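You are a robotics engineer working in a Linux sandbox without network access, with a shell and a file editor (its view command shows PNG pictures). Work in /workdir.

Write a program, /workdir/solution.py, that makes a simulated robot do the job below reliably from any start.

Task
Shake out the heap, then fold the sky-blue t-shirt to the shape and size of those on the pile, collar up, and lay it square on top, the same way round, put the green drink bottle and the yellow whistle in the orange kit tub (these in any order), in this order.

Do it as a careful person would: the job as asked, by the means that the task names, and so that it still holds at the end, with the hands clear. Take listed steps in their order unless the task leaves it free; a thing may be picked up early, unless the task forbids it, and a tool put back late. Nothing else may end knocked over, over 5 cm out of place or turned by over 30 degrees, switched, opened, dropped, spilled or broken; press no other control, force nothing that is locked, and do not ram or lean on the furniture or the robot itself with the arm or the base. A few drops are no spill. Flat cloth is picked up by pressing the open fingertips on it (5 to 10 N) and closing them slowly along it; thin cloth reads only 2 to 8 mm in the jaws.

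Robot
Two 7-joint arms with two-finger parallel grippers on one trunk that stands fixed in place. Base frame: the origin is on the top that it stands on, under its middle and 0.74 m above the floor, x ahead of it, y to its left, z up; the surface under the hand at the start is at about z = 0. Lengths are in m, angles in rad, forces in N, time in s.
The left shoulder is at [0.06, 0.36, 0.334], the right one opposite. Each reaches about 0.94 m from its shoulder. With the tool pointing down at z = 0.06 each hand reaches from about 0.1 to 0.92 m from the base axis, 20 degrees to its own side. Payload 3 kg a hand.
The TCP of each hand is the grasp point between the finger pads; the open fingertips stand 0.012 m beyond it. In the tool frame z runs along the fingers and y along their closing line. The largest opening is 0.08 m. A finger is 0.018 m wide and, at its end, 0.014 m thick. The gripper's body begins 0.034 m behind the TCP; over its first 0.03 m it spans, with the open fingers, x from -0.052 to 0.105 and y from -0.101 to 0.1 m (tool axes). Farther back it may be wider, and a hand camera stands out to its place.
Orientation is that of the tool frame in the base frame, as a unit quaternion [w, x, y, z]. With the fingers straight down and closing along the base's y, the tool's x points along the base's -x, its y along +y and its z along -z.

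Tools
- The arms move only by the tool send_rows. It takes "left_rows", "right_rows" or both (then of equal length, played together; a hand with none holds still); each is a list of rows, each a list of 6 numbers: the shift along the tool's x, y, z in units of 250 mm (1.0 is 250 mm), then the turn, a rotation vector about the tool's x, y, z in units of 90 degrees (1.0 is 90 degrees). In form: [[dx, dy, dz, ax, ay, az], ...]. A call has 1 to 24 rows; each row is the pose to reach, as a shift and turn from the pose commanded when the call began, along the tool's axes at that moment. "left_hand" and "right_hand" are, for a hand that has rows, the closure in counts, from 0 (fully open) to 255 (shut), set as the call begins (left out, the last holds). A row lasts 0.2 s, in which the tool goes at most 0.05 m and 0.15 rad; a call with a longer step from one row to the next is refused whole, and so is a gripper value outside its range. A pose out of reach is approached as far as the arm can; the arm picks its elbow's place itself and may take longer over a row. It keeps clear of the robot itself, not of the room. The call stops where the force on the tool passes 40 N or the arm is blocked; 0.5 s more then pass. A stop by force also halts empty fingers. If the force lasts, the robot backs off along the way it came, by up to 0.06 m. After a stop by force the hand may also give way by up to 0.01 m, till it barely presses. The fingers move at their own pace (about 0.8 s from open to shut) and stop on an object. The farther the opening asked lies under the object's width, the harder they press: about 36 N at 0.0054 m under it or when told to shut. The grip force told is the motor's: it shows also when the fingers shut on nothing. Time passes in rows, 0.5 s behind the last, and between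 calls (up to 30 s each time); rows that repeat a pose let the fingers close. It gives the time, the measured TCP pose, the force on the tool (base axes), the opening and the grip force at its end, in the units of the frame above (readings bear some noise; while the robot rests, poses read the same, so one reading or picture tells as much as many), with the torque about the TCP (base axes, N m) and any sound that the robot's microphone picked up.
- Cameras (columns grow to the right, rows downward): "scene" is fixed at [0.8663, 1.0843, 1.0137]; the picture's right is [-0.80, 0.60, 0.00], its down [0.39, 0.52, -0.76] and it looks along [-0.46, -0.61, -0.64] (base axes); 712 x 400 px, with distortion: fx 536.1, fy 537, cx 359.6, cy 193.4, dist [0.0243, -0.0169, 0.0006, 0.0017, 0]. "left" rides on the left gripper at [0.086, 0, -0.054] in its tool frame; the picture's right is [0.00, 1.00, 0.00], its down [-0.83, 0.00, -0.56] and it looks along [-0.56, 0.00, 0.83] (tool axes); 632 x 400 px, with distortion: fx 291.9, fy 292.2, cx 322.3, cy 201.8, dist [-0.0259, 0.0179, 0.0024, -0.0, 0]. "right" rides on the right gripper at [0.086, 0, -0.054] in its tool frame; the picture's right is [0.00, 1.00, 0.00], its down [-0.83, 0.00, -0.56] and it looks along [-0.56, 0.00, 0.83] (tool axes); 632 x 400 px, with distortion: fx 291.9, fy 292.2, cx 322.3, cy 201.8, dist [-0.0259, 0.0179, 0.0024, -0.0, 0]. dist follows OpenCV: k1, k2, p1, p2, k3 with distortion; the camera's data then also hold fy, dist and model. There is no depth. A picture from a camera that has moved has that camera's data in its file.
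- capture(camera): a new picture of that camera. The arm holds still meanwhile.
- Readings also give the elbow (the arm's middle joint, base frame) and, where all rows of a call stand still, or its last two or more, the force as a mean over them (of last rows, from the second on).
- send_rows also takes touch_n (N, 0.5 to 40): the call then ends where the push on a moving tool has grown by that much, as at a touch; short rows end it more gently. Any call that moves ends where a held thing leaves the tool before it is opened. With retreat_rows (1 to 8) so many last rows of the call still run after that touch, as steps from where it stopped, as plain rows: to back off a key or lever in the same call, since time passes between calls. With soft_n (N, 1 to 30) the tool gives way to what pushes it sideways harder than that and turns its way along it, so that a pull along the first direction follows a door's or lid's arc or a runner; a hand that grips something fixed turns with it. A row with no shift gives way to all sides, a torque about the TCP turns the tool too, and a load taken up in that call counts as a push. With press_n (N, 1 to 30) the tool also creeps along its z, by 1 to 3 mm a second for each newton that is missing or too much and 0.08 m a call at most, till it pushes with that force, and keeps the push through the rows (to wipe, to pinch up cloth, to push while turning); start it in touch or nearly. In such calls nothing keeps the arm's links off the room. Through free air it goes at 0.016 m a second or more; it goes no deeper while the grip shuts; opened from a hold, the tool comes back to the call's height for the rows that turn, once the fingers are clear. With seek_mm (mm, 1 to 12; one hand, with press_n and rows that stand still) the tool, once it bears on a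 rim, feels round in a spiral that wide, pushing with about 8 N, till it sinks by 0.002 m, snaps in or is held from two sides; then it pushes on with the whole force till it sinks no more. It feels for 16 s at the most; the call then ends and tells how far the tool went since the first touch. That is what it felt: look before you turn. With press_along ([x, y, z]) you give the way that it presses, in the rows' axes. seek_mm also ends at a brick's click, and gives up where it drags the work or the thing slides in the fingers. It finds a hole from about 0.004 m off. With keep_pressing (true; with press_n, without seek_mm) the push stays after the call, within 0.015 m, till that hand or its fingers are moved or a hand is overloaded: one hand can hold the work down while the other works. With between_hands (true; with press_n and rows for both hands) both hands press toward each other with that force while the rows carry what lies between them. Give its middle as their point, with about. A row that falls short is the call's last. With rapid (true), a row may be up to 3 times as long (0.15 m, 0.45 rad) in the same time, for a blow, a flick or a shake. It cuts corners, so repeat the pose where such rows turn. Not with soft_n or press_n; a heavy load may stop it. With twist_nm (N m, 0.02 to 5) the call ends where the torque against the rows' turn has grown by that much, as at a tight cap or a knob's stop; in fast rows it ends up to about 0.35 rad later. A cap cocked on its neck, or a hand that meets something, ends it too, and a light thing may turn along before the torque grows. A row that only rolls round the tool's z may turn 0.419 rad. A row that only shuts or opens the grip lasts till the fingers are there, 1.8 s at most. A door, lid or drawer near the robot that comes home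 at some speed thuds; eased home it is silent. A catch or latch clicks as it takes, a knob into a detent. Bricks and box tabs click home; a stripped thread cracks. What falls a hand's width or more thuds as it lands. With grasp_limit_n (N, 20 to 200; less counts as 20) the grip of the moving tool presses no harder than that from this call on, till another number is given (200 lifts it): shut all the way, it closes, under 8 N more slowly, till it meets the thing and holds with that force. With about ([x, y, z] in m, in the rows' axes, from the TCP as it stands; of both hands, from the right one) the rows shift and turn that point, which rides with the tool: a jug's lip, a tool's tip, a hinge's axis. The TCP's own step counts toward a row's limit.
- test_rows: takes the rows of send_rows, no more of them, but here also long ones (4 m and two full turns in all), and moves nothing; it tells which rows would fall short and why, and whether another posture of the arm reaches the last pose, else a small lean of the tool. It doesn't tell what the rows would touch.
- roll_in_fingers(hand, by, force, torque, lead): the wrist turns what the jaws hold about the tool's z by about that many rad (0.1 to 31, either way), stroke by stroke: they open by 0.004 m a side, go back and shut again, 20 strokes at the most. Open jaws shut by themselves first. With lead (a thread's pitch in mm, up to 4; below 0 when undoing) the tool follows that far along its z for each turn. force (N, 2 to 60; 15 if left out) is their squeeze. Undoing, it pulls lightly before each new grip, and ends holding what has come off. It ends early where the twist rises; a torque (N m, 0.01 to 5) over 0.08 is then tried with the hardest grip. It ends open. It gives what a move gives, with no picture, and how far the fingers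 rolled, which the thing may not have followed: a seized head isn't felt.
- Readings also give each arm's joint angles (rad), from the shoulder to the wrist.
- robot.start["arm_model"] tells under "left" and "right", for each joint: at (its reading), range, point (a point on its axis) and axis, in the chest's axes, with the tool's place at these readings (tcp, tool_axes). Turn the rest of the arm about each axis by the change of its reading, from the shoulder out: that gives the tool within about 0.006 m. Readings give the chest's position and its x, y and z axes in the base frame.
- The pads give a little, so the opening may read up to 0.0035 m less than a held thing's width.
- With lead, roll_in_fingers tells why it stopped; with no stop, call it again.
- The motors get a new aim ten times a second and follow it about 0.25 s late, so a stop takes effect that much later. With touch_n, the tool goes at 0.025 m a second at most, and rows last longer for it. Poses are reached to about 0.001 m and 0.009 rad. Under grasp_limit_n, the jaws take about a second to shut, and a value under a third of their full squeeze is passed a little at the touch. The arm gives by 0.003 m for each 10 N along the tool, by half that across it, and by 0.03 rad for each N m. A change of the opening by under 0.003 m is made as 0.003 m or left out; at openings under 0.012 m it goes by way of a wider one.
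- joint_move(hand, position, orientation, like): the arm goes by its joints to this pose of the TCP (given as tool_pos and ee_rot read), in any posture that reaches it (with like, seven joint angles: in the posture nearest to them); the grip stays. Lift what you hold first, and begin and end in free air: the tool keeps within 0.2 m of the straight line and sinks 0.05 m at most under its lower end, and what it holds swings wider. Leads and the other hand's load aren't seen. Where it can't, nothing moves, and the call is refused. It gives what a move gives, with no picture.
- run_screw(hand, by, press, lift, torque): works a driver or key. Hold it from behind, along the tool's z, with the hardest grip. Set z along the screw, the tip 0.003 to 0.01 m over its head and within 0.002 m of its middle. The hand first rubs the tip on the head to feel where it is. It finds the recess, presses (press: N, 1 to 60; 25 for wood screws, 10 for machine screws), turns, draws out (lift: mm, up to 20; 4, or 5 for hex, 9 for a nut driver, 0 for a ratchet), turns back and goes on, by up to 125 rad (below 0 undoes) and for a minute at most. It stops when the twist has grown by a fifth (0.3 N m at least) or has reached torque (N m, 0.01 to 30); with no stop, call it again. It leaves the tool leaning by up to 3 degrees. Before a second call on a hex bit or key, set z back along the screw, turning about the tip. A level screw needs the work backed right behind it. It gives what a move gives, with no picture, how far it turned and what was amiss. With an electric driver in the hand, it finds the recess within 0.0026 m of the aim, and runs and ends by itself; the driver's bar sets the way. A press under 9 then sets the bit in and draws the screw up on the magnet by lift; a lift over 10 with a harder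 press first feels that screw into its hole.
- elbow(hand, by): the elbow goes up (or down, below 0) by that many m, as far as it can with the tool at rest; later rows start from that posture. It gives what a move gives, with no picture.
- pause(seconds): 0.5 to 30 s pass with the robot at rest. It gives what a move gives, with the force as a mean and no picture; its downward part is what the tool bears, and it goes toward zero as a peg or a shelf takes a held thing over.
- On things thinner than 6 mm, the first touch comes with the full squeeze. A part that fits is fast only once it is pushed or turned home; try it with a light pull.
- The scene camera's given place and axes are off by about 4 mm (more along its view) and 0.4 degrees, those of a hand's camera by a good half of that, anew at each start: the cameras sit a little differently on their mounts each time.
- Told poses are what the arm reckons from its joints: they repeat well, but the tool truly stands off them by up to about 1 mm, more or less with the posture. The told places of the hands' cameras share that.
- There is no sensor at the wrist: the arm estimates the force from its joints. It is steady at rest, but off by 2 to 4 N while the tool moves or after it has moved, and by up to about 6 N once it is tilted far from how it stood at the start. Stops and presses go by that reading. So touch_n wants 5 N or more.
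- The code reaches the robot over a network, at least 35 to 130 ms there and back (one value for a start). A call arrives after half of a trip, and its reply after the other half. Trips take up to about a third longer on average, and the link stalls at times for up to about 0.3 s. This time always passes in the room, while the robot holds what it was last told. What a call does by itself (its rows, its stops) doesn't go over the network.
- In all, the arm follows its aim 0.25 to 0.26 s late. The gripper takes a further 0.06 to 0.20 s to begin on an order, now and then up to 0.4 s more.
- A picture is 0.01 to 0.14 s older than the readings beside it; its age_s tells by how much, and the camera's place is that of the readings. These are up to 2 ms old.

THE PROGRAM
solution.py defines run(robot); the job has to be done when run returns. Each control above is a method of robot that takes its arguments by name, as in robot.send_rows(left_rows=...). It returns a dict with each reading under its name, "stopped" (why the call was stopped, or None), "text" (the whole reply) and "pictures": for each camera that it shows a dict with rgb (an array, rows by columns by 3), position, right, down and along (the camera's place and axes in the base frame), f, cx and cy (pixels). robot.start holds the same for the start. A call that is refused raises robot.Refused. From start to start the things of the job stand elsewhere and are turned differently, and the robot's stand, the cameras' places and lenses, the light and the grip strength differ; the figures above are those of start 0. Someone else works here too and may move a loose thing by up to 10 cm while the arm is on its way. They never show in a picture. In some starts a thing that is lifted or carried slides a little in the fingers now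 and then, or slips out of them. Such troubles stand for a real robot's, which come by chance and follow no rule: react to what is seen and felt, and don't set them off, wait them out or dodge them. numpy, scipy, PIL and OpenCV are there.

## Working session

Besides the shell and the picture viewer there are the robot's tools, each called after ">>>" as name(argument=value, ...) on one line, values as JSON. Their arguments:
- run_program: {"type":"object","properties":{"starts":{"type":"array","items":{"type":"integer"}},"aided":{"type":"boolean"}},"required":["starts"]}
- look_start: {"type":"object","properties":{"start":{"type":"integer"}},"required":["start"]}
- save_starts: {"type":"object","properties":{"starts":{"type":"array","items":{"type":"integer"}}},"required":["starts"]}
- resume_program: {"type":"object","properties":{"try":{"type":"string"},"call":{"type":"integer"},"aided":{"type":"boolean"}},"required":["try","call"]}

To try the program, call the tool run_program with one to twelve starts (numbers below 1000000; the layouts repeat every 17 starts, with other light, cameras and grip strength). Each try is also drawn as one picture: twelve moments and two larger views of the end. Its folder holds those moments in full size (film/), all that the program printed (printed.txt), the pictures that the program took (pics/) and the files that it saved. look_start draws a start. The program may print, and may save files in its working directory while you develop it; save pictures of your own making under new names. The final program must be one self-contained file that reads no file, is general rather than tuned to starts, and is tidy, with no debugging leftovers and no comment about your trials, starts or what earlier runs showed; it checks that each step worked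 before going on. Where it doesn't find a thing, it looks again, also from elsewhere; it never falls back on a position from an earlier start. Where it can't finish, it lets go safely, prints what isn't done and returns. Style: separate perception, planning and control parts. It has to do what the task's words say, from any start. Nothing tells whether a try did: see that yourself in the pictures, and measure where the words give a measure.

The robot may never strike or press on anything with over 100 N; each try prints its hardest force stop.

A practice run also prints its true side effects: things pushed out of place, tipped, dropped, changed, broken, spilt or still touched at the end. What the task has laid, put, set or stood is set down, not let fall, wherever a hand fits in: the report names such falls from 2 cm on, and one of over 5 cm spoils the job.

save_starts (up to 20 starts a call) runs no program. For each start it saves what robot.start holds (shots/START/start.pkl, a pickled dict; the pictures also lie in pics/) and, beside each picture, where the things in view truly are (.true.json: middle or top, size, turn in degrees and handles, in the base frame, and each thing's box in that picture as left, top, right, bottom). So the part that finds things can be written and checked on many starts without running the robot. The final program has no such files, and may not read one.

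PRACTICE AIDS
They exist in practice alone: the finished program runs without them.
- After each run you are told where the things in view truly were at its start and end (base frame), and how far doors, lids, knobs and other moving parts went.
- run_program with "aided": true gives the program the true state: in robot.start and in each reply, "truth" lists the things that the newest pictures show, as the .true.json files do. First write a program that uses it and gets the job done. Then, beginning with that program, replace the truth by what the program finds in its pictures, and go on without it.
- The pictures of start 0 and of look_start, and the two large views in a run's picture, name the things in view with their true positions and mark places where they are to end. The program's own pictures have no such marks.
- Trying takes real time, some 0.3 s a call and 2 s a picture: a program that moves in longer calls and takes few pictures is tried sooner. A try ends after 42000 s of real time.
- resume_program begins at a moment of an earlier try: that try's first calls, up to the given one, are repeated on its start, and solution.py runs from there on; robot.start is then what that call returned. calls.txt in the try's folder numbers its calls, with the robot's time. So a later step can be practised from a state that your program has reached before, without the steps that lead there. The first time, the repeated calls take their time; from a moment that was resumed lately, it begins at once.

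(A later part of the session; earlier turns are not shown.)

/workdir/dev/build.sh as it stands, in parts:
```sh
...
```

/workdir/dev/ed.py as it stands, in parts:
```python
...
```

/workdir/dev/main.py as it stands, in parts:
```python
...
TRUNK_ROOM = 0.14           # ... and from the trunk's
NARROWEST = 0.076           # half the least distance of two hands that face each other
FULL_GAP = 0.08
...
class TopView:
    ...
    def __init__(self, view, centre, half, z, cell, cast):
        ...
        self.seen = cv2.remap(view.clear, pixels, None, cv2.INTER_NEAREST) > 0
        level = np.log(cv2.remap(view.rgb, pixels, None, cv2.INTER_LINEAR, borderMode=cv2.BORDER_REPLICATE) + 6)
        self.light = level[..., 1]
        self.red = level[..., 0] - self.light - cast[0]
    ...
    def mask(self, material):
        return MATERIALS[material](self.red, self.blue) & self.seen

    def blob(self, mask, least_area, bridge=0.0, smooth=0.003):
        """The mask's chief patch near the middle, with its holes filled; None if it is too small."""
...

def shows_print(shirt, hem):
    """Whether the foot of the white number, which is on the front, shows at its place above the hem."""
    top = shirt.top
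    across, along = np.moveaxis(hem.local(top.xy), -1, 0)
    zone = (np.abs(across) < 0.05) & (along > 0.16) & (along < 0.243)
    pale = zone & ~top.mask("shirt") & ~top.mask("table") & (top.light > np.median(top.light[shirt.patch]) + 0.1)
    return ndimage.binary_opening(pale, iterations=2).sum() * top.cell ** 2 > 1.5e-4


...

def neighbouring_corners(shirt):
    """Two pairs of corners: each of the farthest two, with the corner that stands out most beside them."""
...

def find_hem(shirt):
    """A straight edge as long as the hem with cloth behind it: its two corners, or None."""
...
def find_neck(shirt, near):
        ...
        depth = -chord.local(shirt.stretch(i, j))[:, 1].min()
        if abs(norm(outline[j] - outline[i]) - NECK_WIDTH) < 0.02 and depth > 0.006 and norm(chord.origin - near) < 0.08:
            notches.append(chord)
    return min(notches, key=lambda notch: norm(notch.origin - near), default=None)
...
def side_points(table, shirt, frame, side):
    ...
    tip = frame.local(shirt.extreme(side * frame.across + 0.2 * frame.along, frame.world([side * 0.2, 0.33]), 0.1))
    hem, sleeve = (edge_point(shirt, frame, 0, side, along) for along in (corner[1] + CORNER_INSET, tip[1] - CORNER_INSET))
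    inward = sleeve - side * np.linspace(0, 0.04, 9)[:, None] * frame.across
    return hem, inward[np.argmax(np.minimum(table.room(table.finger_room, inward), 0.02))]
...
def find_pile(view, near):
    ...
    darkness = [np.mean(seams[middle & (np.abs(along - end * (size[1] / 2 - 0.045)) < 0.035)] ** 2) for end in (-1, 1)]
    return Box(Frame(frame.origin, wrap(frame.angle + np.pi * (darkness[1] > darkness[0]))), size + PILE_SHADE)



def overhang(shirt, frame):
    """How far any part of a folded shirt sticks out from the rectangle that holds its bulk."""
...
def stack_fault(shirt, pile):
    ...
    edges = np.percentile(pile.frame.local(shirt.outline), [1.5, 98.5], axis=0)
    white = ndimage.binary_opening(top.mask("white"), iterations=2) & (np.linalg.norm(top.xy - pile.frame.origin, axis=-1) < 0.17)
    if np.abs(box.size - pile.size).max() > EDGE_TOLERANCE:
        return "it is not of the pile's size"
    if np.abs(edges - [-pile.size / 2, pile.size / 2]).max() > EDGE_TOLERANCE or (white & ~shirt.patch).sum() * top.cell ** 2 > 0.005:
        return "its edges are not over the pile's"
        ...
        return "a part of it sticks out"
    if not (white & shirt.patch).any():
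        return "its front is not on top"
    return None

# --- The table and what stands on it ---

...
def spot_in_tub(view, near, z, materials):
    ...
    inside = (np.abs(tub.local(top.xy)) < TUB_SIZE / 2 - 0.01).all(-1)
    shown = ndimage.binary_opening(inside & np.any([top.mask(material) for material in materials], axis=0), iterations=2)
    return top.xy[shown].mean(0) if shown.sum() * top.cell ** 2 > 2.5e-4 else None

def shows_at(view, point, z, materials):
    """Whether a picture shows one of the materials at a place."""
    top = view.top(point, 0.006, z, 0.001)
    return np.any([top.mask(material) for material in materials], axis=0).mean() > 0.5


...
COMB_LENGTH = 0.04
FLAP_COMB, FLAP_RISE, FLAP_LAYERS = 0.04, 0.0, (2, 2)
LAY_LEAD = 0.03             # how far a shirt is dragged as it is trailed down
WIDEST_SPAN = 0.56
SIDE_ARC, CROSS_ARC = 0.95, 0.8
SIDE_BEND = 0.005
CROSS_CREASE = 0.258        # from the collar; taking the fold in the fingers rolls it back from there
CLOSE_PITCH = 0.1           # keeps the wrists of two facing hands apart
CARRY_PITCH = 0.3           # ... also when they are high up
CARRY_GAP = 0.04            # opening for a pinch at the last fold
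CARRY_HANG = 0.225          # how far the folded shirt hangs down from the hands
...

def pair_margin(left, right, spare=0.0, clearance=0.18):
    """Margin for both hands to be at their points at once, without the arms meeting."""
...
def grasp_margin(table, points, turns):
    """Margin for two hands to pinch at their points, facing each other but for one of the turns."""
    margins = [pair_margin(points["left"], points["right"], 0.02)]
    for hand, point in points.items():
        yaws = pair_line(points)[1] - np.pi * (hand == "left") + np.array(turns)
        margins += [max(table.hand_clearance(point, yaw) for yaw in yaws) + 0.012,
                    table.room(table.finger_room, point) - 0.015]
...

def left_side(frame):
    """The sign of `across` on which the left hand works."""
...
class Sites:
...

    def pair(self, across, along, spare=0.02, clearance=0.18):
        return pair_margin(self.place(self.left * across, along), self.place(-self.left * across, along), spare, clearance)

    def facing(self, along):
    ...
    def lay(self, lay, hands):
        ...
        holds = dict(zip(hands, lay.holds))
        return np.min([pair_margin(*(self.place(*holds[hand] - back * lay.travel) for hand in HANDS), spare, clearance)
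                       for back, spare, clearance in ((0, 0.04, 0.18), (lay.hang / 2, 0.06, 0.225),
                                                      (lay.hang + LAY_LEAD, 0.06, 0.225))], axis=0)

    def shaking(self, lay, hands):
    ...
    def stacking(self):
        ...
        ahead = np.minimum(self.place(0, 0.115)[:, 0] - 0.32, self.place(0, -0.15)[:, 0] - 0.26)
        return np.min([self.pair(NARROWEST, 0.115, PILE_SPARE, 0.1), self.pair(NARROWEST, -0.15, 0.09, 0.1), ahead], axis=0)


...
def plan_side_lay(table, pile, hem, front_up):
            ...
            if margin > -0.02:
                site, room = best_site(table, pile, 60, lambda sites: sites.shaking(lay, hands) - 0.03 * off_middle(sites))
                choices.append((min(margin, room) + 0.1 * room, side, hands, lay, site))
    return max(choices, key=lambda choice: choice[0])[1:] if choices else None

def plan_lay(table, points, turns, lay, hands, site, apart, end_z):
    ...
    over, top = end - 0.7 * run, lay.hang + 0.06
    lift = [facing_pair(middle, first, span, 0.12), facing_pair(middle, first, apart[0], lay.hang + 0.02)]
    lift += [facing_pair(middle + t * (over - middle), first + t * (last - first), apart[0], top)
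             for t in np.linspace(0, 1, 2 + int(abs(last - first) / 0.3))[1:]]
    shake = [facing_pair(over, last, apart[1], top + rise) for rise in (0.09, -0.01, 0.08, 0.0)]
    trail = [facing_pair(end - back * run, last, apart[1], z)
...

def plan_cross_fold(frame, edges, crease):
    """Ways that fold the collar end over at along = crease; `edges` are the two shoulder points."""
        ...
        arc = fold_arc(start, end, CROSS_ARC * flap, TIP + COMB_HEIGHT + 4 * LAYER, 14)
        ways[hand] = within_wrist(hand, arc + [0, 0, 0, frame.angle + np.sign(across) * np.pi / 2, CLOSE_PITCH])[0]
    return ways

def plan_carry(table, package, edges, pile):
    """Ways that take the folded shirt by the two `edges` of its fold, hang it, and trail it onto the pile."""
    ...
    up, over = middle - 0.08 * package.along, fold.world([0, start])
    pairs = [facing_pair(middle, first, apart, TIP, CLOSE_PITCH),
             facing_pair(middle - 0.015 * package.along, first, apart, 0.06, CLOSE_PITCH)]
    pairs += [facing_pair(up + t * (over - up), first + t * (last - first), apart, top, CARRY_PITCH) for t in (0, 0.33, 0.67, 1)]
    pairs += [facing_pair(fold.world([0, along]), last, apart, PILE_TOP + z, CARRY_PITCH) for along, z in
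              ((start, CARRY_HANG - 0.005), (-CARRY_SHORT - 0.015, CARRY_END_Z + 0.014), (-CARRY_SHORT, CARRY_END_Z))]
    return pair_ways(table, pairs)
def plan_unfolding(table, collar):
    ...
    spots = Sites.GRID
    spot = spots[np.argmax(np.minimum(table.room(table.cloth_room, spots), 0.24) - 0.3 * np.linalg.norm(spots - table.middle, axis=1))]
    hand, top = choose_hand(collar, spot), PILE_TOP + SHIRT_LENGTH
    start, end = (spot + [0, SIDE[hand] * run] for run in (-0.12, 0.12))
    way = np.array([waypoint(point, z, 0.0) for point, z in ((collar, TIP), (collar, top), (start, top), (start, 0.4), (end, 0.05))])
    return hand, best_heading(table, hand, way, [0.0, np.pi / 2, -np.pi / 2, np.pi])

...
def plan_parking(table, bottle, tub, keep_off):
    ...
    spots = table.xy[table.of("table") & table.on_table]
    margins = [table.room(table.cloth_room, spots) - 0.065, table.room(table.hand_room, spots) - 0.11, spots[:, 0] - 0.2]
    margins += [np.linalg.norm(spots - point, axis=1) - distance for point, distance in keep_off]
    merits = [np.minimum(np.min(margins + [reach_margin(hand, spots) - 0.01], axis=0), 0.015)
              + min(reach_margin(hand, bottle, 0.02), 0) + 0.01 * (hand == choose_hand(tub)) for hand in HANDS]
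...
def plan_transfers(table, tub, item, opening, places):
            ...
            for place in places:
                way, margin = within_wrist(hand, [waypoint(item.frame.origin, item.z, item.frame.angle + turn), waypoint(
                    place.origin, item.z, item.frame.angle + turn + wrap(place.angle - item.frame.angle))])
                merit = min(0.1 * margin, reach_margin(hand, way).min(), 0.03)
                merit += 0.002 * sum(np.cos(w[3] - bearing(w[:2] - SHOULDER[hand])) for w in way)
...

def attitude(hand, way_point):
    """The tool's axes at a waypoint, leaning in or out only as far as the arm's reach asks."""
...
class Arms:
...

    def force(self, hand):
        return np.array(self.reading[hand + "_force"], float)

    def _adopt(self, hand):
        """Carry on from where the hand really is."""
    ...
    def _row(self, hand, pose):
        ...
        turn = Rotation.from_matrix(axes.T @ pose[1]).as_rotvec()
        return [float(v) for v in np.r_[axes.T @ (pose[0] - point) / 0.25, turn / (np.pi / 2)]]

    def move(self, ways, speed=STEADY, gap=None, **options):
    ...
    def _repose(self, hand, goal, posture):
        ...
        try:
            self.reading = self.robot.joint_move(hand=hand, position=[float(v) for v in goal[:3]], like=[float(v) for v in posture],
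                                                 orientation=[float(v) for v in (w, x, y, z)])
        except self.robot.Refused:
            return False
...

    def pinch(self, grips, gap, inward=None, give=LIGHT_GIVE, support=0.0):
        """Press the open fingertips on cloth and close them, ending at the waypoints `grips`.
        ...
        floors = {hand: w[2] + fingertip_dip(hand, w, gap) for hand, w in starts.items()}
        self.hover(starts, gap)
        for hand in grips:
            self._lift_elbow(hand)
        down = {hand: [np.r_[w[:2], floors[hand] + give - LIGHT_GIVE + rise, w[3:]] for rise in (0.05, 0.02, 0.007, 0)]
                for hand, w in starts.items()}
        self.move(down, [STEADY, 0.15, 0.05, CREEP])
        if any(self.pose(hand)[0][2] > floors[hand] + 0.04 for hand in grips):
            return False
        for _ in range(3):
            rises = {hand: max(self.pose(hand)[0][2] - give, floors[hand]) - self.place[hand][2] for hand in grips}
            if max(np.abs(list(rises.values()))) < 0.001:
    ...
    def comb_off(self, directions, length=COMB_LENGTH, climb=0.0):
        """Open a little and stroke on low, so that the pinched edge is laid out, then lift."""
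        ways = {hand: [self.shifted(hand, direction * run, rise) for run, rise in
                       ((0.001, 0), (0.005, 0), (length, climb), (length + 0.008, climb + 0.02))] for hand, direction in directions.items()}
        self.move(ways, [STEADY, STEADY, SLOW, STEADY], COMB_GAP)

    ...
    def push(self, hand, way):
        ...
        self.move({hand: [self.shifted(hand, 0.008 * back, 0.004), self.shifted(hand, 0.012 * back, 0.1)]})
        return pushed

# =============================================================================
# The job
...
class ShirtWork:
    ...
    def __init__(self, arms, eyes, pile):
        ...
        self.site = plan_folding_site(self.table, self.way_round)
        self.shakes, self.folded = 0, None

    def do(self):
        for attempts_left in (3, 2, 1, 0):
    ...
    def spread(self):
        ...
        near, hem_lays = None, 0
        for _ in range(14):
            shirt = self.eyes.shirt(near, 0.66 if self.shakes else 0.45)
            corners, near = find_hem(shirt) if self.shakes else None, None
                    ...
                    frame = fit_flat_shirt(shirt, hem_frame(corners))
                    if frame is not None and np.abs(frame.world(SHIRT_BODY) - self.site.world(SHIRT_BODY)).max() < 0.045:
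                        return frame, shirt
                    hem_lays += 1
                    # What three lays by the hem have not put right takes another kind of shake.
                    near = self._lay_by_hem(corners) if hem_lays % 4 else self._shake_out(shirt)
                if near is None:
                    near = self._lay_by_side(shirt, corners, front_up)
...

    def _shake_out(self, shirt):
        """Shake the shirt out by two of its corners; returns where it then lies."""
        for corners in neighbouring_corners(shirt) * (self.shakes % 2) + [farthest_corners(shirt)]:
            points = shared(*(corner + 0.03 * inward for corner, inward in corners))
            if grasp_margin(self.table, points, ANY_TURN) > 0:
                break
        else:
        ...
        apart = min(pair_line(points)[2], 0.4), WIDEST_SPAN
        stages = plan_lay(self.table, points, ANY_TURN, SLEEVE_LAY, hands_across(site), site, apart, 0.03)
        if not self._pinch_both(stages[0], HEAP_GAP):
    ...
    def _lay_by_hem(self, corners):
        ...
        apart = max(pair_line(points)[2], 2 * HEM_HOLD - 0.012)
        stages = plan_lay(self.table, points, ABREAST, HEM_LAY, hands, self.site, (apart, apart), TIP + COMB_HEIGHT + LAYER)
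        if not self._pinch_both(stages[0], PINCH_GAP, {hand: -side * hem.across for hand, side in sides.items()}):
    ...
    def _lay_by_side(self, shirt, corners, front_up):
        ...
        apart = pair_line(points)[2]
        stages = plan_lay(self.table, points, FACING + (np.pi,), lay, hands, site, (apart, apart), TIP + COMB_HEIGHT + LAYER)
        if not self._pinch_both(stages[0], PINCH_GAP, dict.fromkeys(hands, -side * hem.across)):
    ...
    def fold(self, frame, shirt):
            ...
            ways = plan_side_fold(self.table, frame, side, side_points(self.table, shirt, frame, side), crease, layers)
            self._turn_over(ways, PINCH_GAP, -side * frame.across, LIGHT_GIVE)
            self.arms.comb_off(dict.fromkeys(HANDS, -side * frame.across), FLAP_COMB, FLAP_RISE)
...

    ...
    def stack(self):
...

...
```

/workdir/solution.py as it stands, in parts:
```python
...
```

```bash
cd /workdir/dev; python3 - <<'EOF'
from ed import *
# perception
sub(E,[("""        level = np.log(cv2.remap(view.rgb, pixels, None, cv2.INTER_LINEAR, borderMode=cv2.BORDER_REPLICATE) + 6)
""","""        rgb = cv2.remap(view.rgb, pixels, None, cv2.INTER_LINEAR, borderMode=cv2.BORDER_REPLICATE)
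        level = np.log(rgb + 6)
        self.glare = rgb.min(-1) > 245
"""),
("""        return MATERIALS[material](self.red, self.blue) & self.seen
""","""        return np.where(self.glare, material == "white", MATERIALS[material](self.red, self.blue)) & self.seen
"""),
("""def shows_print(shirt, hem):
    \"\"\"Whether the foot of the white number, which is on the front, shows at its place above the hem.\"\"\"
    top = shirt.top
    across, along = np.moveaxis(hem.local(top.xy), -1, 0)
    zone = (np.abs(across) < 0.05) & (along > 0.16) & (along < 0.243)
    pale = zone & ~top.mask("shirt") & ~top.mask("table") & (top.light > np.median(top.light[shirt.patch]) + 0.1)
    return ndimage.binary_opening(pale, iterations=2).sum() * top.cell ** 2 > 1.5e-4
""","""def pale_area(shirt, zone):
    \"\"\"How much of a zone is paler than the shirt, and neither its cloth nor the table.\"\"\"
    top = shirt.top
    pale = zone & ~top.mask("shirt") & ~top.mask("table") & (top.light > np.median(top.light[shirt.patch]) + 0.1)
    return ndimage.binary_opening(pale, iterations=2).sum() * top.cell ** 2


def shows_print(shirt, hem):
    \"\"\"Whether the foot of the white number, which is on the front, shows at its place above the hem.\"\"\"
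    across, along = np.moveaxis(hem.local(shirt.top.xy), -1, 0)
    return pale_area(shirt, (np.abs(across) < 0.05) & (along > 0.16) & (along < 0.243)) > 1.5e-4
"""),
("""    if not (white & shirt.patch).any():
""","""    if not (white & shirt.patch).any() and not pale_area(shirt, shirt.patch):
"""),
("""size + PILE_SHADE)



def overhang""","""size + PILE_SHADE)


def overhang""")])
cut(E,"def neighbouring_corners","def find_hem",'''def corner_pairs(shirt):
    """Pairs of corners: the farthest two, then each of them with the corner that stands out most beside them."""
    ends = farthest_corners(shirt)
    line = Frame(ends[0][0], bearing(ends[1][0] - ends[0][0]))
    i, _, inward = max(shirt.corners(0.014, 0.3), key=lambda corner: abs(line.local(shirt.outline[corner[0]])[0]))
    third = shirt.outline[i]
    return [ends] + [[end, (third, inward)] for end in sorted(ends, key=lambda end: norm(end[0] - third))]


''')
# planning
sub(P,[("""FLAP_COMB, FLAP_RISE, FLAP_LAYERS = 0.04, 0.0, (2, 2)
""","""FLAP_COMB, FLAP_CLIMB = 0.035, 0.008    # the stroke that lays out the edge of a side, and how far it rises
FLAP_LAYERS = (2, 3)        # of cloth under the first and the second side, where they land
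"""),
("SIDE_BEND = 0.005\n","SIDE_BEND = 0.008           # what the bend of a folded side adds to the width\n"),
("""CLOSE_PITCH = 0.1           # keeps the wrists of two facing hands apart
CARRY_PITCH = 0.3           # ... also when they are high up
""","""CLOSE_PITCHES = (0.1, 0.17, 0.24)       # keep the wrists of two facing hands apart; the least that does is used
CARRY_PITCH = 0.3           # ... and when they are high up
"""),
("""    margins = [pair_margin(points["left"], points["right"], 0.02)]
    for hand, point in points.items():
        yaws = pair_line(points)[1] - np.pi * (hand == "left") + np.array(turns)
""","""    _, axis, apart = pair_line(points)
    margins = [pair_margin(points["left"], points["right"], 0.02), apart - 2 * NARROWEST - 0.01]
    for hand, point in points.items():
        yaws = axis - np.pi * (hand == "left") + np.array(turns)
"""),
("""def left_side(frame):""","""def free_turns(points):
    \"\"\"The turns from facing each other that two hands at their points have room for.\"\"\"
    return ANY_TURN if pair_line(points)[2] > 0.24 else FACING


def left_side(frame):"""),
("""    lift = [facing_pair(middle, first, span, 0.12), facing_pair(middle, first, apart[0], lay.hang + 0.02)]
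    lift += [facing_pair(middle + t * (over - middle), first + t * (last - first), apart[0], top)
             for t in np.linspace(0, 1, 2 + int(abs(last - first) / 0.3))[1:]]
""","""    # A hand that is beside the other forearm rises past it only as the two turn away from there.
    low = top if pair_margin(points["left"], points["right"], 0.1, HIGH_CLEARANCE - 0.02) > 0 else 0.24
    lift = [facing_pair(middle, first, span, 0.12), facing_pair(middle, first, apart[0], low - 0.04)]
    lift += [facing_pair(middle + t * (over - middle), first + t * (last - first), apart[0], low + t * (top - low))
             for t in np.linspace(0, 1, 2 + int(abs(last - first) / 0.3))[1:]]
"""),
("def pair_margin(left, right, spare=0.0, clearance=0.18):","def pair_margin(left, right, spare=0.0, clearance=LOW_CLEARANCE):"),
("def pair(self, across, along, spare=0.02, clearance=0.18):","def pair(self, across, along, spare=0.02, clearance=LOW_CLEARANCE):"),
("""        return np.min([pair_margin(*(self.place(*holds[hand] - back * lay.travel) for hand in HANDS), spare, clearance)
                       for back, spare, clearance in ((0, 0.04, 0.18), (lay.hang / 2, 0.06, 0.225),
                                                      (lay.hang + LAY_LEAD, 0.06, 0.225))], axis=0)
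""","""        stations = ((0, 0.04, LOW_CLEARANCE), (lay.hang / 2, 0.06, HIGH_CLEARANCE),
                    (lay.hang + LAY_LEAD, 0.06, HIGH_CLEARANCE))
        return np.min([pair_margin(*(self.place(*holds[hand] - back * lay.travel) for hand in HANDS), spare, clearance)
                       for back, spare, clearance in stations], axis=0)
"""),
("def plan_cross_fold(frame, edges, crease):","def plan_cross_fold(frame, edges, crease, pitch):"),
("np.sign(across) * np.pi / 2, CLOSE_PITCH])[0]","np.sign(across) * np.pi / 2, pitch])[0]"),
("def plan_carry(table, package, edges, pile):","def plan_carry(table, package, edges, pile, pitch):"),
("""TIP, CLOSE_PITCH),
             facing_pair(middle - 0.015 * package.along, first, apart, 0.06, CLOSE_PITCH)]""","""TIP, pitch),
             facing_pair(middle - 0.015 * package.along, first, apart, 0.06, pitch)]"""),
])
sub(H,[("""NARROWEST = 0.076""","""LOW_CLEARANCE = 0.18        # what a hand at the table keeps from the other arm
HIGH_CLEARANCE = 0.225      # ... and one that is lifted
NARROWEST = 0.076""")])
# control
sub(C,[("""        self.hover(starts, gap)
        for hand in grips:
            self._lift_elbow(hand)
""","""        self.hover(starts, gap)
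        if len(grips) == 1 or norm(starts["left"][:2] - starts["right"][:2]) > 0.2:
            for hand in grips:
                self._lift_elbow(hand)
"""),
("""        self.move(down, [STEADY, 0.15, 0.05, CREEP])
        if any(self.pose(hand)[0][2] > floors[hand] + 0.04 for hand in grips):
            return False
""","""        self.move(down, [STEADY, 0.15, 0.05, CREEP])
        if any(self.pose(hand)[0][2] > floors[hand] + thickest for hand in grips):
            return False
"""),
("""    def pinch(self, grips, gap, inward=None, give=LIGHT_GIVE, support=0.0):""","""    def pinch(self, grips, gap, inward=None, give=LIGHT_GIVE, support=0.0):"""),
("""        self.hover(starts, gap)
        if len(grips)""","""        thickest = 0.02 if inward else 0.04
        self.hover(starts, gap)
        if len(grips)"""),
])
# job
sub(J,[("""        self.shakes, self.folded = 0, None

    def do""","""        self.shakes, self.lays_left, self.folded = 0, 36, None

    def do"""),
("""        for _ in range(14):
            shirt""","""        while self.lays_left:
            self.lays_left -= 1
            shirt"""),
("""                    # What three lays by the hem have not put right takes another kind of shake.
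                    near = self._lay_by_hem(corners) if hem_lays % 4 else self._shake_out(shirt)
""","""                    # What two lays by the hem have not put right takes a lay by a side, or a new shake.
                    if hem_lays % 3:
                        near = self._lay_by_hem(corners)
                    elif hem_lays % 2 == 0:
                        near = self._shake_out(shirt)
"""),
("""        for corners in neighbouring_corners(shirt) * (self.shakes % 2) + [farthest_corners(shirt)]:
            points = shared(*(corner + 0.03 * inward for corner, inward in corners))
            if grasp_margin(self.table, points, ANY_TURN) > 0:
""","""        farthest, *neighbours = corner_pairs(shirt)
        for corners in ([], neighbours, neighbours[::-1])[self.shakes % 3] + [farthest]:
            points = shared(*(corner + 0.03 * inward for corner, inward in corners))
            if grasp_margin(self.table, points, free_turns(points)) > 0:
"""),
("plan_lay(self.table, points, ANY_TURN, SLEEVE_LAY","plan_lay(self.table, points, free_turns(points), SLEEVE_LAY"),
("""            self._turn_over(ways, PINCH_GAP, -side * frame.across, LIGHT_GIVE)
            self.arms.comb_off(dict.fromkeys(HANDS, -side * frame.across), FLAP_COMB, FLAP_RISE)
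""","""            self._turn_over([ways] * 2, PINCH_GAP, -side * frame.across, LIGHT_GIVE)
            self.arms.comb_off(dict.fromkeys(HANDS, -side * frame.across), FLAP_COMB, FLAP_CLIMB)
"""),
("""        self._turn_over(plan_cross_fold(strip.frame, shoulders, crease), THICK_GAP, -strip.frame.along, FIRM_GIVE)
""","""        choices = [plan_cross_fold(strip.frame, shoulders, crease, pitch) for pitch in CLOSE_PITCHES]
        self._turn_over(choices, THICK_GAP, -strip.frame.along, FIRM_GIVE)
"""),
("""    def _turn_over(self, ways, gap, direction, give):
        if not any(self._pinch_both(ways, gap, dict.fromkeys(ways, direction), give) for _ in range(2)):
            raise Spoilt("an edge does not come into the fingers")
""","""    def _turn_over(self, choices, gap, direction, give):
        \"\"\"Turn a flap over on the first of the ways at whose start the hands get hold of it.\"\"\"
        for ways in choices:
            if self._pinch_both(ways, gap, dict.fromkeys(ways, direction), give):
                break
        else:
            raise Spoilt("an edge does not come into the fingers")
"""),
("""        for _ in range(3):
            shirt = self.eyes.shirt(self.folded.origin, 0.42, 0.008)""","""        for pitch in CLOSE_PITCHES:
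            shirt = self.eyes.shirt(self.folded.origin, 0.42, 0.008)"""),
("plan_carry(self.table, package.frame, edges, pile)","plan_carry(self.table, package.frame, edges, pile, pitch)"),
])
EOF
sh build.sh; grep -n "neighbouring_corners\|CLOSE_PITCH\b\|FLAP_RISE" main.py stub.py; cat pinches.py | head -30; ls /workdir/runs/019_start354/pics | head -3; ls /workdir/shots | wc -l
```

```text
import sys,pickle,glob,numpy as np
from scipy.spatial.transform import Rotation as R
rows=[]
for d in sorted(glob.glob(f'/workdir/runs/{sys.argv[1]}_start*')):
    c=pickle.load(open(d+'/calls.pkl','rb'))
    for n in range(1,len(c)):
        name,kw,r=c[n]; p=c[n-1][2]
        for h,sy in (('left',.36),('right',-.36)):
            if name=='send_rows' and kw.get(h+'_hand')==255 and h+'_finger_gap' in p and p[h+'_finger_gap']>0.02 and p[h+'_tool_pos'][2]<0.04:
                w,x,y,z=p[h+'_ee_rot']; A=R.from_quat([x,y,z,w]).as_matrix(); P=np.array(p[h+'_tool_pos']); g=p[h+'_finger_gap']
                low=P[2]-np.abs(A[2])@[0.009,g/2+0.014,0.012]
                rows.append((np.hypot(P[0]-.06,P[1]-sy),d.split('/')[-1],n,h[0],P[2],A[2,0],A[2,1],low,p[h+'_force'][2],p[h+'_joint angles'][5],r[h+'_force'][2],r[h+'_finger_gap'],'STOP' if r['stopped'] and h in r['stopped'] else ''))
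rows.sort()
for r in rows:
    if r[0]<float(sys.argv[2]) or r[-1] or r[8]>10: print('r %.3f %s %d %s z %.4f tilt %.3f %.3f low %.4f F %.1f q6 %.2f Fafter %.1f g %.4f %s'%r)
print(len(rows),'F pct',np.percentile([r[8] for r in rows],[5,25,50,75,95]),'low',np.percentile([r[7] for r in rows],[5,25,50,75,95]))
000_left.json
000_left.png
000_right.json
17
```

```bash
cd /workdir; python3 - <<'EOF'
import pickle,glob,numpy as np,cv2
Z={}
for d in sorted(glob.glob('runs/01[6-9]_start*')):
    try: c=pickle.load(open(d+'/calls.pkl','rb'))
    except Exception: continue
    for n in range(1,len(c)):
        name,kw,r=c[n]; p=c[n-1][2]
        for h in ('left','right'):
            if name=='send_rows' and kw.get(h+'_hand')==255 and h+'_finger_gap' in p and p[h+'_finger_gap']>0.02 and p[h+'_tool_pos'][2]<0.06:
                Z.setdefault(round(p[h+'_finger_gap']*200)/200,[]).append(p[h+'_tool_pos'][2])
for g,z in sorted(Z.items()): print(g,len(z),np.round(np.sort(z)[-6:],4),np.median(z))
for d in sorted(glob.glob('runs/019_start*')):
    f=[(cv2.GaussianBlur(cv2.imread(p),(0,0),.8).min(-1)>245).mean() for p in glob.glob(d+'/pics/*_[lr]*.png')]
    print(d[-3:],len(f),'%.3f'%max(f),end=' | ')
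EOF
```

```text
0.03 2 [0.0202 0.0217] 0.02095
0.035 240 [0.0213 0.0214 0.0214 0.0216 0.0222 0.0236] 0.015
0.04 38 [0.0205 0.0206 0.0207 0.0212 0.0215 0.0222] 0.0193
0.045 64 [0.0268 0.0268 0.0275 0.0275 0.0293 0.0385] 0.0169
0.05 106 [0.0193 0.0198 0.02   0.0202 0.0203 0.0588] 0.0156
0.08 15 [0.0271 0.0272 0.0273 0.0276 0.0276 0.0279] 0.027
340 45 0.000 | 343 37 0.046 | 344 34 0.058 | 345 32 0.011 | 346 37 0.011 | 348 33 0.001 | 349 34 0.000 | 351 34 0.038 | 353 37 0.022 | 354 29 0.089 | 355 30 0.046 | 356 35 0.024 | 
```

```bash
cd /workdir; timeout 560 python3 dev/t_job.py 0 4 1 2>&1 | tail -12 | cut -c1-300
```

```text
  lay [ 0 -1] at [0.68 0.1 ] -150
Traceback (most recent call last):
  File "/workdir/dev/t_job.py", line 15, in <module>
    try: W.do(); P.put_back()
         ~~~~^^
  File "/workdir/dev/main.py", line 1562, in do
    self.fold(*self.spread())
    ~~~~~~~~~^^^^^^^^^^^^^^^^
  File "/workdir/dev/main.py", line 1697, in fold
    choices = [plan_cross_fold(strip.frame, shoulders, crease, pitch) for pitch in CLOSE_PITCHES]
               ~~~~~~~~~~~~~~~^^^^^^^^^^^^^^^^^^^^^^^^^^^^^^^^^^^^^^^
TypeError: rehearse.<locals>.plan_cross_fold() takes 3 positional arguments but 4 were given
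```

```bash
cd /workdir; grep -n "plan_cross_fold\|plan_carry" dev/stub.py; python3 - <<'EOF'
import glob,numpy as np,cv2
out=[]
for s in (354,344,343,355):
    ps=glob.glob(f'runs/019_start{s}/pics/*_[lr]*.png')
    f=[(cv2.GaussianBlur(cv2.imread(p),(0,0),.8).min(-1)>245).mean() for p in ps]
    im=cv2.imread(ps[int(np.argmax(f))]); m=cv2.GaussianBlur(im,(0,0),.8).min(-1)>245; im[m]=(0,0,255); out.append(cv2.resize(im,(474,300)))
cv2.imwrite('viz/a.png',np.vstack([np.hstack(out[:2]),np.hstack(out[2:])]))
EOF
```

```text
36:    cf=M.plan_cross_fold
37:    def plan_cross_fold(frame,edges,crease):
39:    M.plan_cross_fold=plan_cross_fold
40:    tw=M.plan_carry
41:    def plan_carry(table,package,edges,pile):
44:    M.plan_carry=plan_carry
```

View /workdir/viz/a.png

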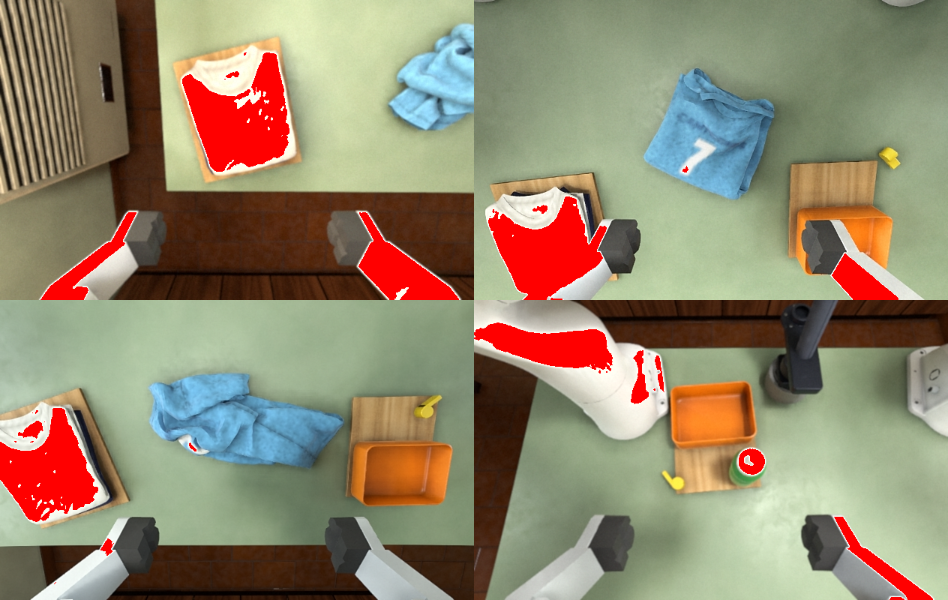

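```bash
cd /workdir; sed -n 36,44p dev/stub.py; sed -i 's/def plan_cross_fold(frame,edges,crease):/def plan_cross_fold(frame,edges,crease,pitch):/; s/cf(frame,edges,crease)/cf(frame,edges,crease,pitch)/; s/def plan_carry(table,package,edges,pile):/def plan_carry(table,package,edges,pile,pitch):/; s/tw(table,package,edges,pile)/tw(table,package,edges,pile,pitch)/' dev/stub.py; (for k in 0 4 1; do timeout 500 python3 dev/t_job.py $k > /tmp/tj$k.txt 2>&1 & done; wait); tail -n 6 /tmp/tj?.txt | cut -c1-260; awk 'length>120{print FILENAME": "FNR": "length}' dev/src/*.py; python3 -m pyflakes dev/main.py 2>&1 | head; nproc
```

```text
    cf=M.plan_cross_fold
    def plan_cross_fold(frame,edges,crease):
        st['poly']=frame.world(M.rectangle(0.095,crease-0.235,crease+0.008)); return cf(frame,edges,crease)
    M.plan_cross_fold=plan_cross_fold
    tw=M.plan_carry
    def plan_carry(table,package,edges,pile):
        st['poly']=pile.frame.world(M.rectangle(0.095,-.115,.115)); r=tw(table,package,edges,pile)
        print('  carry',{h:(w[0].round(2).tolist(),w[-1].round(2).tolist()) for h,w in r.items()},flush=True); return r
    M.plan_carry=plan_carry
==> /tmp/tj0.txt <==
  unfold left [[0.53, 0.41, 0.01, -3.14, 0.0], [0.53, 0.41, 0.48, -3.14, 0.0], [0.51, -0.05, 0.48, -3.14, 0.0], [0.51, -0.05, 0.4, -3.14, 0.0], [0.51, 0.19, 0.05, -3.14, 0.0]]
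  lay [0 1] at [ 0.61 -0.01] -172
  lay [1 0] at [0.52 0.25] -128
  lay [ 0 -1] at [0.68 0.1 ] -150
  carry {'left': ([0.51, 0.1, 0.01, -1.05, 0.1], [0.35, 0.49, 0.08, -1.56, 0.3]), 'right': ([0.59, -0.04, 0.01, 2.09, 0.1], [0.35, 0.33, 0.08, 1.58, 0.3])}
  calls 163 t 414 cpu 21 bad 0 []

==> /tmp/tj1.txt <==
  unfold right [[0.48, -0.33, 0.01, 0.0, 0.0], [0.48, -0.33, 0.48, 0.0, 0.0], [0.43, 0.18, 0.48, 0.0, 0.0], [0.43, 0.18, 0.4, 0.0, 0.0], [0.43, -0.06, 0.05, 0.0, 0.0]]
  lay [0 1] at [ 0.3  -0.05] 30
  lay [-1  0] at [ 0.34 -0.06] 52
  lay [ 0 -1] at [ 0.22 -0.06] 30
  carry {'left': ([0.31, 0.08, 0.01, -1.05, 0.1], [0.64, -0.21, 0.08, -1.37, 0.3]), 'right': ([0.39, -0.06, 0.01, 2.09, 0.1], [0.68, -0.37, 0.08, 1.78, 0.3])}
  calls 116 t 270 cpu 20 bad 0 []

==> /tmp/tj4.txt <==
  unfold right [[0.48, -0.3, 0.01, 0.0, 0.0], [0.48, -0.3, 0.48, 0.0, 0.0], [0.31, 0.12, 0.48, 0.0, 0.0], [0.31, 0.12, 0.4, 0.0, 0.0], [0.31, -0.12, 0.05, 0.0, 0.0]]
  lay [0 1] at [0.35 0.02] -15
  lay [1 0] at [0.25 0.1 ] -38
  lay [ 0 -1] at [0.24 0.03] -30
  carry {'left': ([0.4, 0.02, 0.01, -2.09, 0.1], [0.66, -0.2, 0.08, -1.46, 0.3]), 'right': ([0.32, -0.12, 0.01, 1.05, 0.1], [0.67, -0.36, 0.08, 1.68, 0.3])}
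  calls 147 t 342 cpu 20 bad 0 []
dev/src/1_perception.py: 264: 121
dev/src/1_perception.py: 291: 123
dev/src/1_perception.py: 294: 123
dev/src/1_perception.py: 358: 130
dev/src/1_perception.py: 361: 134
dev/src/3_kit.py: 78: 121
dev/src/4_planning.py: 174: 123
dev/src/4_planning.py: 227: 124
dev/src/4_planning.py: 272: 123
dev/src/4_planning.py: 379: 129
dev/src/4_planning.py: 388: 135
dev/src/4_planning.py: 391: 133
dev/src/4_planning.py: 438: 121
dev/src/4_planning.py: 471: 121
dev/src/5_control.py: 194: 132
dev/src/5_control.py: 268: 140
dev/src/6_job.py: 145: 121
dev/src/6_job.py: 193: 124
dev/src/6_job.py: 211: 125
dev/src/6_job.py: 278: 124
dev/src/6_job.py: 331: 125
dev/src/6_job.py: 351: 123
python3.13: No module named pyflakes
2
```

```bash
cd /workdir/dev; python3 - <<'EOF'
from ed import *
sub(E,[
("""    \"\"\"Where to take one side of the shirt: at its hem corner, and at the tip of its sleeve or as near as there is room.\"\"\"""",
 """    \"\"\"Where to take one side: at its hem corner, and as near to the tip of its sleeve as there is room.\"\"\""""),
("""    hem, sleeve = (edge_point(shirt, frame, 0, side, along) for along in (corner[1] + CORNER_INSET, tip[1] - CORNER_INSET))
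""","""    hem = edge_point(shirt, frame, 0, side, corner[1] + CORNER_INSET)
    sleeve = edge_point(shirt, frame, 0, side, tip[1] - CORNER_INSET)
"""),
("""        if abs(norm(outline[j] - outline[i]) - NECK_WIDTH) < 0.02 and depth > 0.006 and norm(chord.origin - near) < 0.08:
""","""        width = norm(outline[j] - outline[i])
        if abs(width - NECK_WIDTH) < 0.02 and depth > 0.006 and norm(chord.origin - near) < 0.08:
"""),
("""    white = ndimage.binary_opening(top.mask("white"), iterations=2) & (np.linalg.norm(top.xy - pile.frame.origin, axis=-1) < 0.17)
""","""    on_pile = np.linalg.norm(top.xy - pile.frame.origin, axis=-1) < 0.17
    white = ndimage.binary_opening(top.mask("white"), iterations=2) & on_pile
    uncovered = (white & ~shirt.patch).sum() * top.cell ** 2
"""),
("""> EDGE_TOLERANCE or (white & ~shirt.patch).sum() * top.cell ** 2 > 0.005:""","""> EDGE_TOLERANCE or uncovered > 0.005:"""),
("""        return "its front is not on top"
    return None
""","""        return "its front is not on top"
    return None

"""),
])
sub(K,[("""    shown = ndimage.binary_opening(inside & np.any([top.mask(material) for material in materials], axis=0), iterations=2)
""","""    shown = ndimage.binary_opening(inside & top.any_of(materials), iterations=2)
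"""),
("""    top = view.top(point, 0.006, z, 0.001)
    return np.any([top.mask(material) for material in materials], axis=0).mean() > 0.5
""","""    return view.top(point, 0.006, z, 0.001).any_of(materials).mean() > 0.5
""")])
sub(E,[("""    def blob(self, mask,""","""    def any_of(self, materials):
        return np.any([self.mask(material) for material in materials], axis=0)

    def blob(self, mask,""")])
sub(P,[
("""        return pair_margin(self.place(self.left * across, along), self.place(-self.left * across, along), spare, clearance)
""","""        left, right = (self.place(SIDE[hand] * self.left * across, along) for hand in HANDS)
        return pair_margin(left, right, spare, clearance)
"""),
("""        return np.min([self.pair(NARROWEST, 0.115, PILE_SPARE, 0.1), self.pair(NARROWEST, -0.15, 0.09, 0.1), ahead], axis=0)
""","""        last, first = self.pair(NARROWEST, 0.115, PILE_SPARE, 0.1), self.pair(NARROWEST, -0.15, 0.09, 0.1)
        return np.min([first, last, ahead], axis=0)
"""),
("""                site, room = best_site(table, pile, 60, lambda sites: sites.shaking(lay, hands) - 0.03 * off_middle(sites))
""","""                site, room = best_site(table, pile, 60,
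                                       lambda sites: sites.shaking(lay, hands) - 0.03 * off_middle(sites))
"""),
("""    pairs += [facing_pair(up + t * (over - up), first + t * (last - first), apart, top, CARRY_PITCH) for t in (0, 0.33, 0.67, 1)]
""","""    pairs += [facing_pair(up + t * (over - up), first + t * (last - first), apart, top, CARRY_PITCH)
              for t in (0, 0.33, 0.67, 1)]
"""),
("""    spot = spots[np.argmax(np.minimum(table.room(table.cloth_room, spots), 0.24) - 0.3 * np.linalg.norm(spots - table.middle, axis=1))]
""","""    room = np.minimum(table.room(table.cloth_room, spots), 0.24)
    spot = spots[np.argmax(room - 0.3 * np.linalg.norm(spots - table.middle, axis=1))]
"""),
("""    way = np.array([waypoint(point, z, 0.0) for point, z in ((collar, TIP), (collar, top), (start, top), (start, 0.4), (end, 0.05))])
""","""    stations = (collar, TIP), (collar, top), (start, top), (start, 0.4), (end, 0.05)
    way = np.array([waypoint(point, z, 0.0) for point, z in stations])
"""),
("""    margins = [table.room(table.cloth_room, spots) - 0.065, table.room(table.hand_room, spots) - 0.11, spots[:, 0] - 0.2]
""","""    margins = [table.room(table.cloth_room, spots) - 0.065, table.room(table.hand_room, spots) - 0.11,
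               spots[:, 0] - 0.2]
"""),
("""                way, margin = within_wrist(hand, [waypoint(item.frame.origin, item.z, item.frame.angle + turn), waypoint(
                    place.origin, item.z, item.frame.angle + turn + wrap(place.angle - item.frame.angle))])
""","""                yaw, swing = item.frame.angle + turn, wrap(place.angle - item.frame.angle)
                way, margin = within_wrist(hand, [waypoint(item.frame.origin, item.z, yaw),
                                                  waypoint(place.origin, item.z, yaw + swing)])
"""),
])
sub(C,[
("""            self.reading = self.robot.joint_move(hand=hand, position=[float(v) for v in goal[:3]], like=[float(v) for v in posture],
                                                 orientation=[float(v) for v in (w, x, y, z)])
""","""            self.reading = self.robot.joint_move(hand=hand, position=floats(goal[:3]),
                                                 orientation=floats((w, x, y, z)), like=floats(posture))
"""),
("""        return [float(v) for v in np.r_[axes.T @ (pose[0] - point) / 0.25, turn / (np.pi / 2)]]
""","""        return floats(np.r_[axes.T @ (pose[0] - point) / 0.25, turn / (np.pi / 2)])
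"""),
("""def attitude(hand, way_point):""","""def floats(values):
    return [float(value) for value in values]


def attitude(hand, way_point):"""),
("""        ways = {hand: [self.shifted(hand, direction * run, rise) for run, rise in
                       ((0.001, 0), (0.005, 0), (length, climb), (length + 0.008, climb + 0.02))] for hand, direction in directions.items()}
""","""        stroke = (0.001, 0), (0.005, 0), (length, climb), (length + 0.008, climb + 0.02)
        ways = {hand: [self.shifted(hand, direction * run, rise) for run, rise in stroke]
                for hand, direction in directions.items()}
"""),
])
sub(J,[
("""                    if frame is not None and np.abs(frame.world(SHIRT_BODY) - self.site.world(SHIRT_BODY)).max() < 0.045:
""","""                    if frame is not None and self._on_site(frame):
"""),
("""    def _shake_out(self, shirt):""","""    def _on_site(self, frame):
        return np.abs(frame.world(SHIRT_BODY) - self.site.world(SHIRT_BODY)).max() < 0.045

    def _shake_out(self, shirt):"""),
("HEM_LAY, hands, self.site, (apart, apart), TIP + COMB_HEIGHT + LAYER)","HEM_LAY, hands, self.site, (apart, apart), LAY_END_Z)"),
("lay, hands, site, (apart, apart), TIP + COMB_HEIGHT + LAYER)","lay, hands, site, (apart, apart), LAY_END_Z)"),
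("""        if self.arms.move({hand: way[1:] for hand, way in ways.items()}, [0.15] + [STEADY] * 4 + [0.15, CARRY_SPEED, 0.08]):
""","""        speeds = [0.15] + [STEADY] * 4 + [0.15, CARRY_SPEED, 0.08]
        if self.arms.move({hand: way[1:] for hand, way in ways.items()}, speeds):
"""),
("""            done = norm(bottle.frame.origin - place) < 0.05 or self._transfer(BOTTLE, bottle, tub, any_way_round(place), 0.0)
""","""            parked = norm(bottle.frame.origin - place) < 0.05
            done = parked or self._transfer(BOTTLE, bottle, tub, any_way_round(place), 0.0)
"""),
("""            spot = spot_in_tub(self.arms.look(tub.origin, 0.45), tub.origin, kit.z_in_tub, kit.materials) if done else None
            if spot is not None:
                return spot
""","""            elif done:
                spot = spot_in_tub(self.arms.look(tub.origin, 0.45), tub.origin, kit.z_in_tub, kit.materials)
                if spot is not None:
                    return spot
"""),
])
sub(P,[("""WIDEST_SPAN = 0.56""","""LAY_END_Z = TIP + COMB_HEIGHT + LAYER
WIDEST_SPAN = 0.56""")])
EOF
sh build.sh; awk 'length>120{print FILENAME": "FNR": "length}' src/*.py; python3 - <<'EOF'
import ast,re,collections
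s=open('/workdir/dev/main.py').read(); t=ast.parse(s)
names=[n.name for n in ast.walk(t) if isinstance(n,(ast.FunctionDef,ast.ClassDef))]+[x.id for n in t.body if isinstance(n,ast.Assign) for tg in n.targets for x in ast.walk(tg) if isinstance(x,ast.Name)]
print([n for n in set(names) if len(re.findall(r'\b'+n+r'\b',s))<2])
# blank line check
for m in re.finditer(r'[^\n]\n\n(def |class |# ---|# ===)',s):
    print(s[:m.start()].count('\n')+3, s[m.end()-5:m.end()+30].split('\n')[0], end=' | ')
print([s[:m.start()].count('\n') for m in re.finditer(r'\n\n\n\n',s)])
EOF
cat build.sh
```

```text
['force']
15 # --- The robot --- | 34 # --- The things --- | 70  | 325  | 513 lass TableMap: | 825 lass Sites: | 986  | 1077  | 1111  | 1465 # ================================= | []
#!/bin/sh
cd /workdir/dev && cat src/*.py > main.py && python3 -c "import main"
```

```bash
cd /workdir/dev; python3 - <<'EOF'
from ed import *
sub(C,[("""    def force(self, hand):
        return np.array(self.reading[hand + "_force"], float)

""",""),("""        return pushed
""","""        return pushed

""")])
sub(J,[("except (Trouble, robot.Refused) as trouble:","except (Trouble, ValueError, robot.Refused) as trouble:")])
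EOF
sh build.sh; cd /workdir; (for k in 3 9; do timeout 500 python3 dev/t_job.py $k > /tmp/tj$k.txt 2>&1 & done; wait); tail -qn 1 /tmp/tj3.txt /tmp/tj9.txt | cut -c1-260; ls dev/*.py | xargs -n1 basename | tr '\n' ' '; python3 - <<'EOF'
import sys,json,glob,pickle; sys.path.insert(0,'/workdir/dev')
import numpy as np, main as M
from t_plan import parked_views
V=parked_views(1); T=M.TableMap(V)
for name,mat,a,f in (('tub','orange',.004,M.find_tub),('pile','white',.008,M.find_pile),('whistle','yellow',1.5e-4,M.find_whistle)):
    s=T.spot(mat,a); r=[f(v,s) for v in V]; print(name,r)
    if name=='tub': tub=[x for x in r if x is not None][0]; print([M.spot_in_tub(v,s,.02,('orange',)) for v in V],[M.shows_at(v,s,.02,('orange','white')) for v in V])
it=M.Item(M.Frame(np.array([.5,.2]),.3),.016,True)
print(M.plan_transfers(T,tub,it,.046,M.tub_places(tub,it,None))[0])
EOF
cp dev/main.py solution.py; cp dev/main.py dev/v1.py
```

```text
  calls 116 t 270 cpu 13 bad 0 []
  calls 253 t 551 cpu 37 bad 0 []
batch.py chroma.py close.py colstat.py crop.py ed.py firsts.py folds.py heaps.py heapview.py kin.py lib.py main.py main_013.py mock.py mock_a.py piles.py pinches.py q.py seq.py sheet.py spy.py stacked.py stub.py survey_sheet.py t_ends.py t_final.py t_flat.py t_flat2.py t_hem.py t_job.py t_kit.py t_neck.py t_neck2.py t_outline.py t_perc.py t_pile.py t_plan.py t_plan2.py t_tubend.py tables.py tub [Frame(origin=array([0.56177948, 0.41294256]), angle=np.float64(1.6001616657080708)), None]
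[array([0.5616825, 0.4130094]), None] [np.True_, np.False_]
pile [None, Box(frame=Frame(origin=array([ 0.56723144, -0.30863993]), angle=np.float64(0.22368423141203753)), size=array([0.18586021, 0.22483392]))]
whistle [Item(frame=Frame(origin=array([0.43996817, 0.45782847]), angle=1.4306567445460767), z=0.016, round=True), None]
('left', array([[0.5       , 0.2       , 0.016     , 0.3       , 0.        ],
       [0.54378853, 0.44642876, 0.016     , 1.60016167, 0.        ]]))
```

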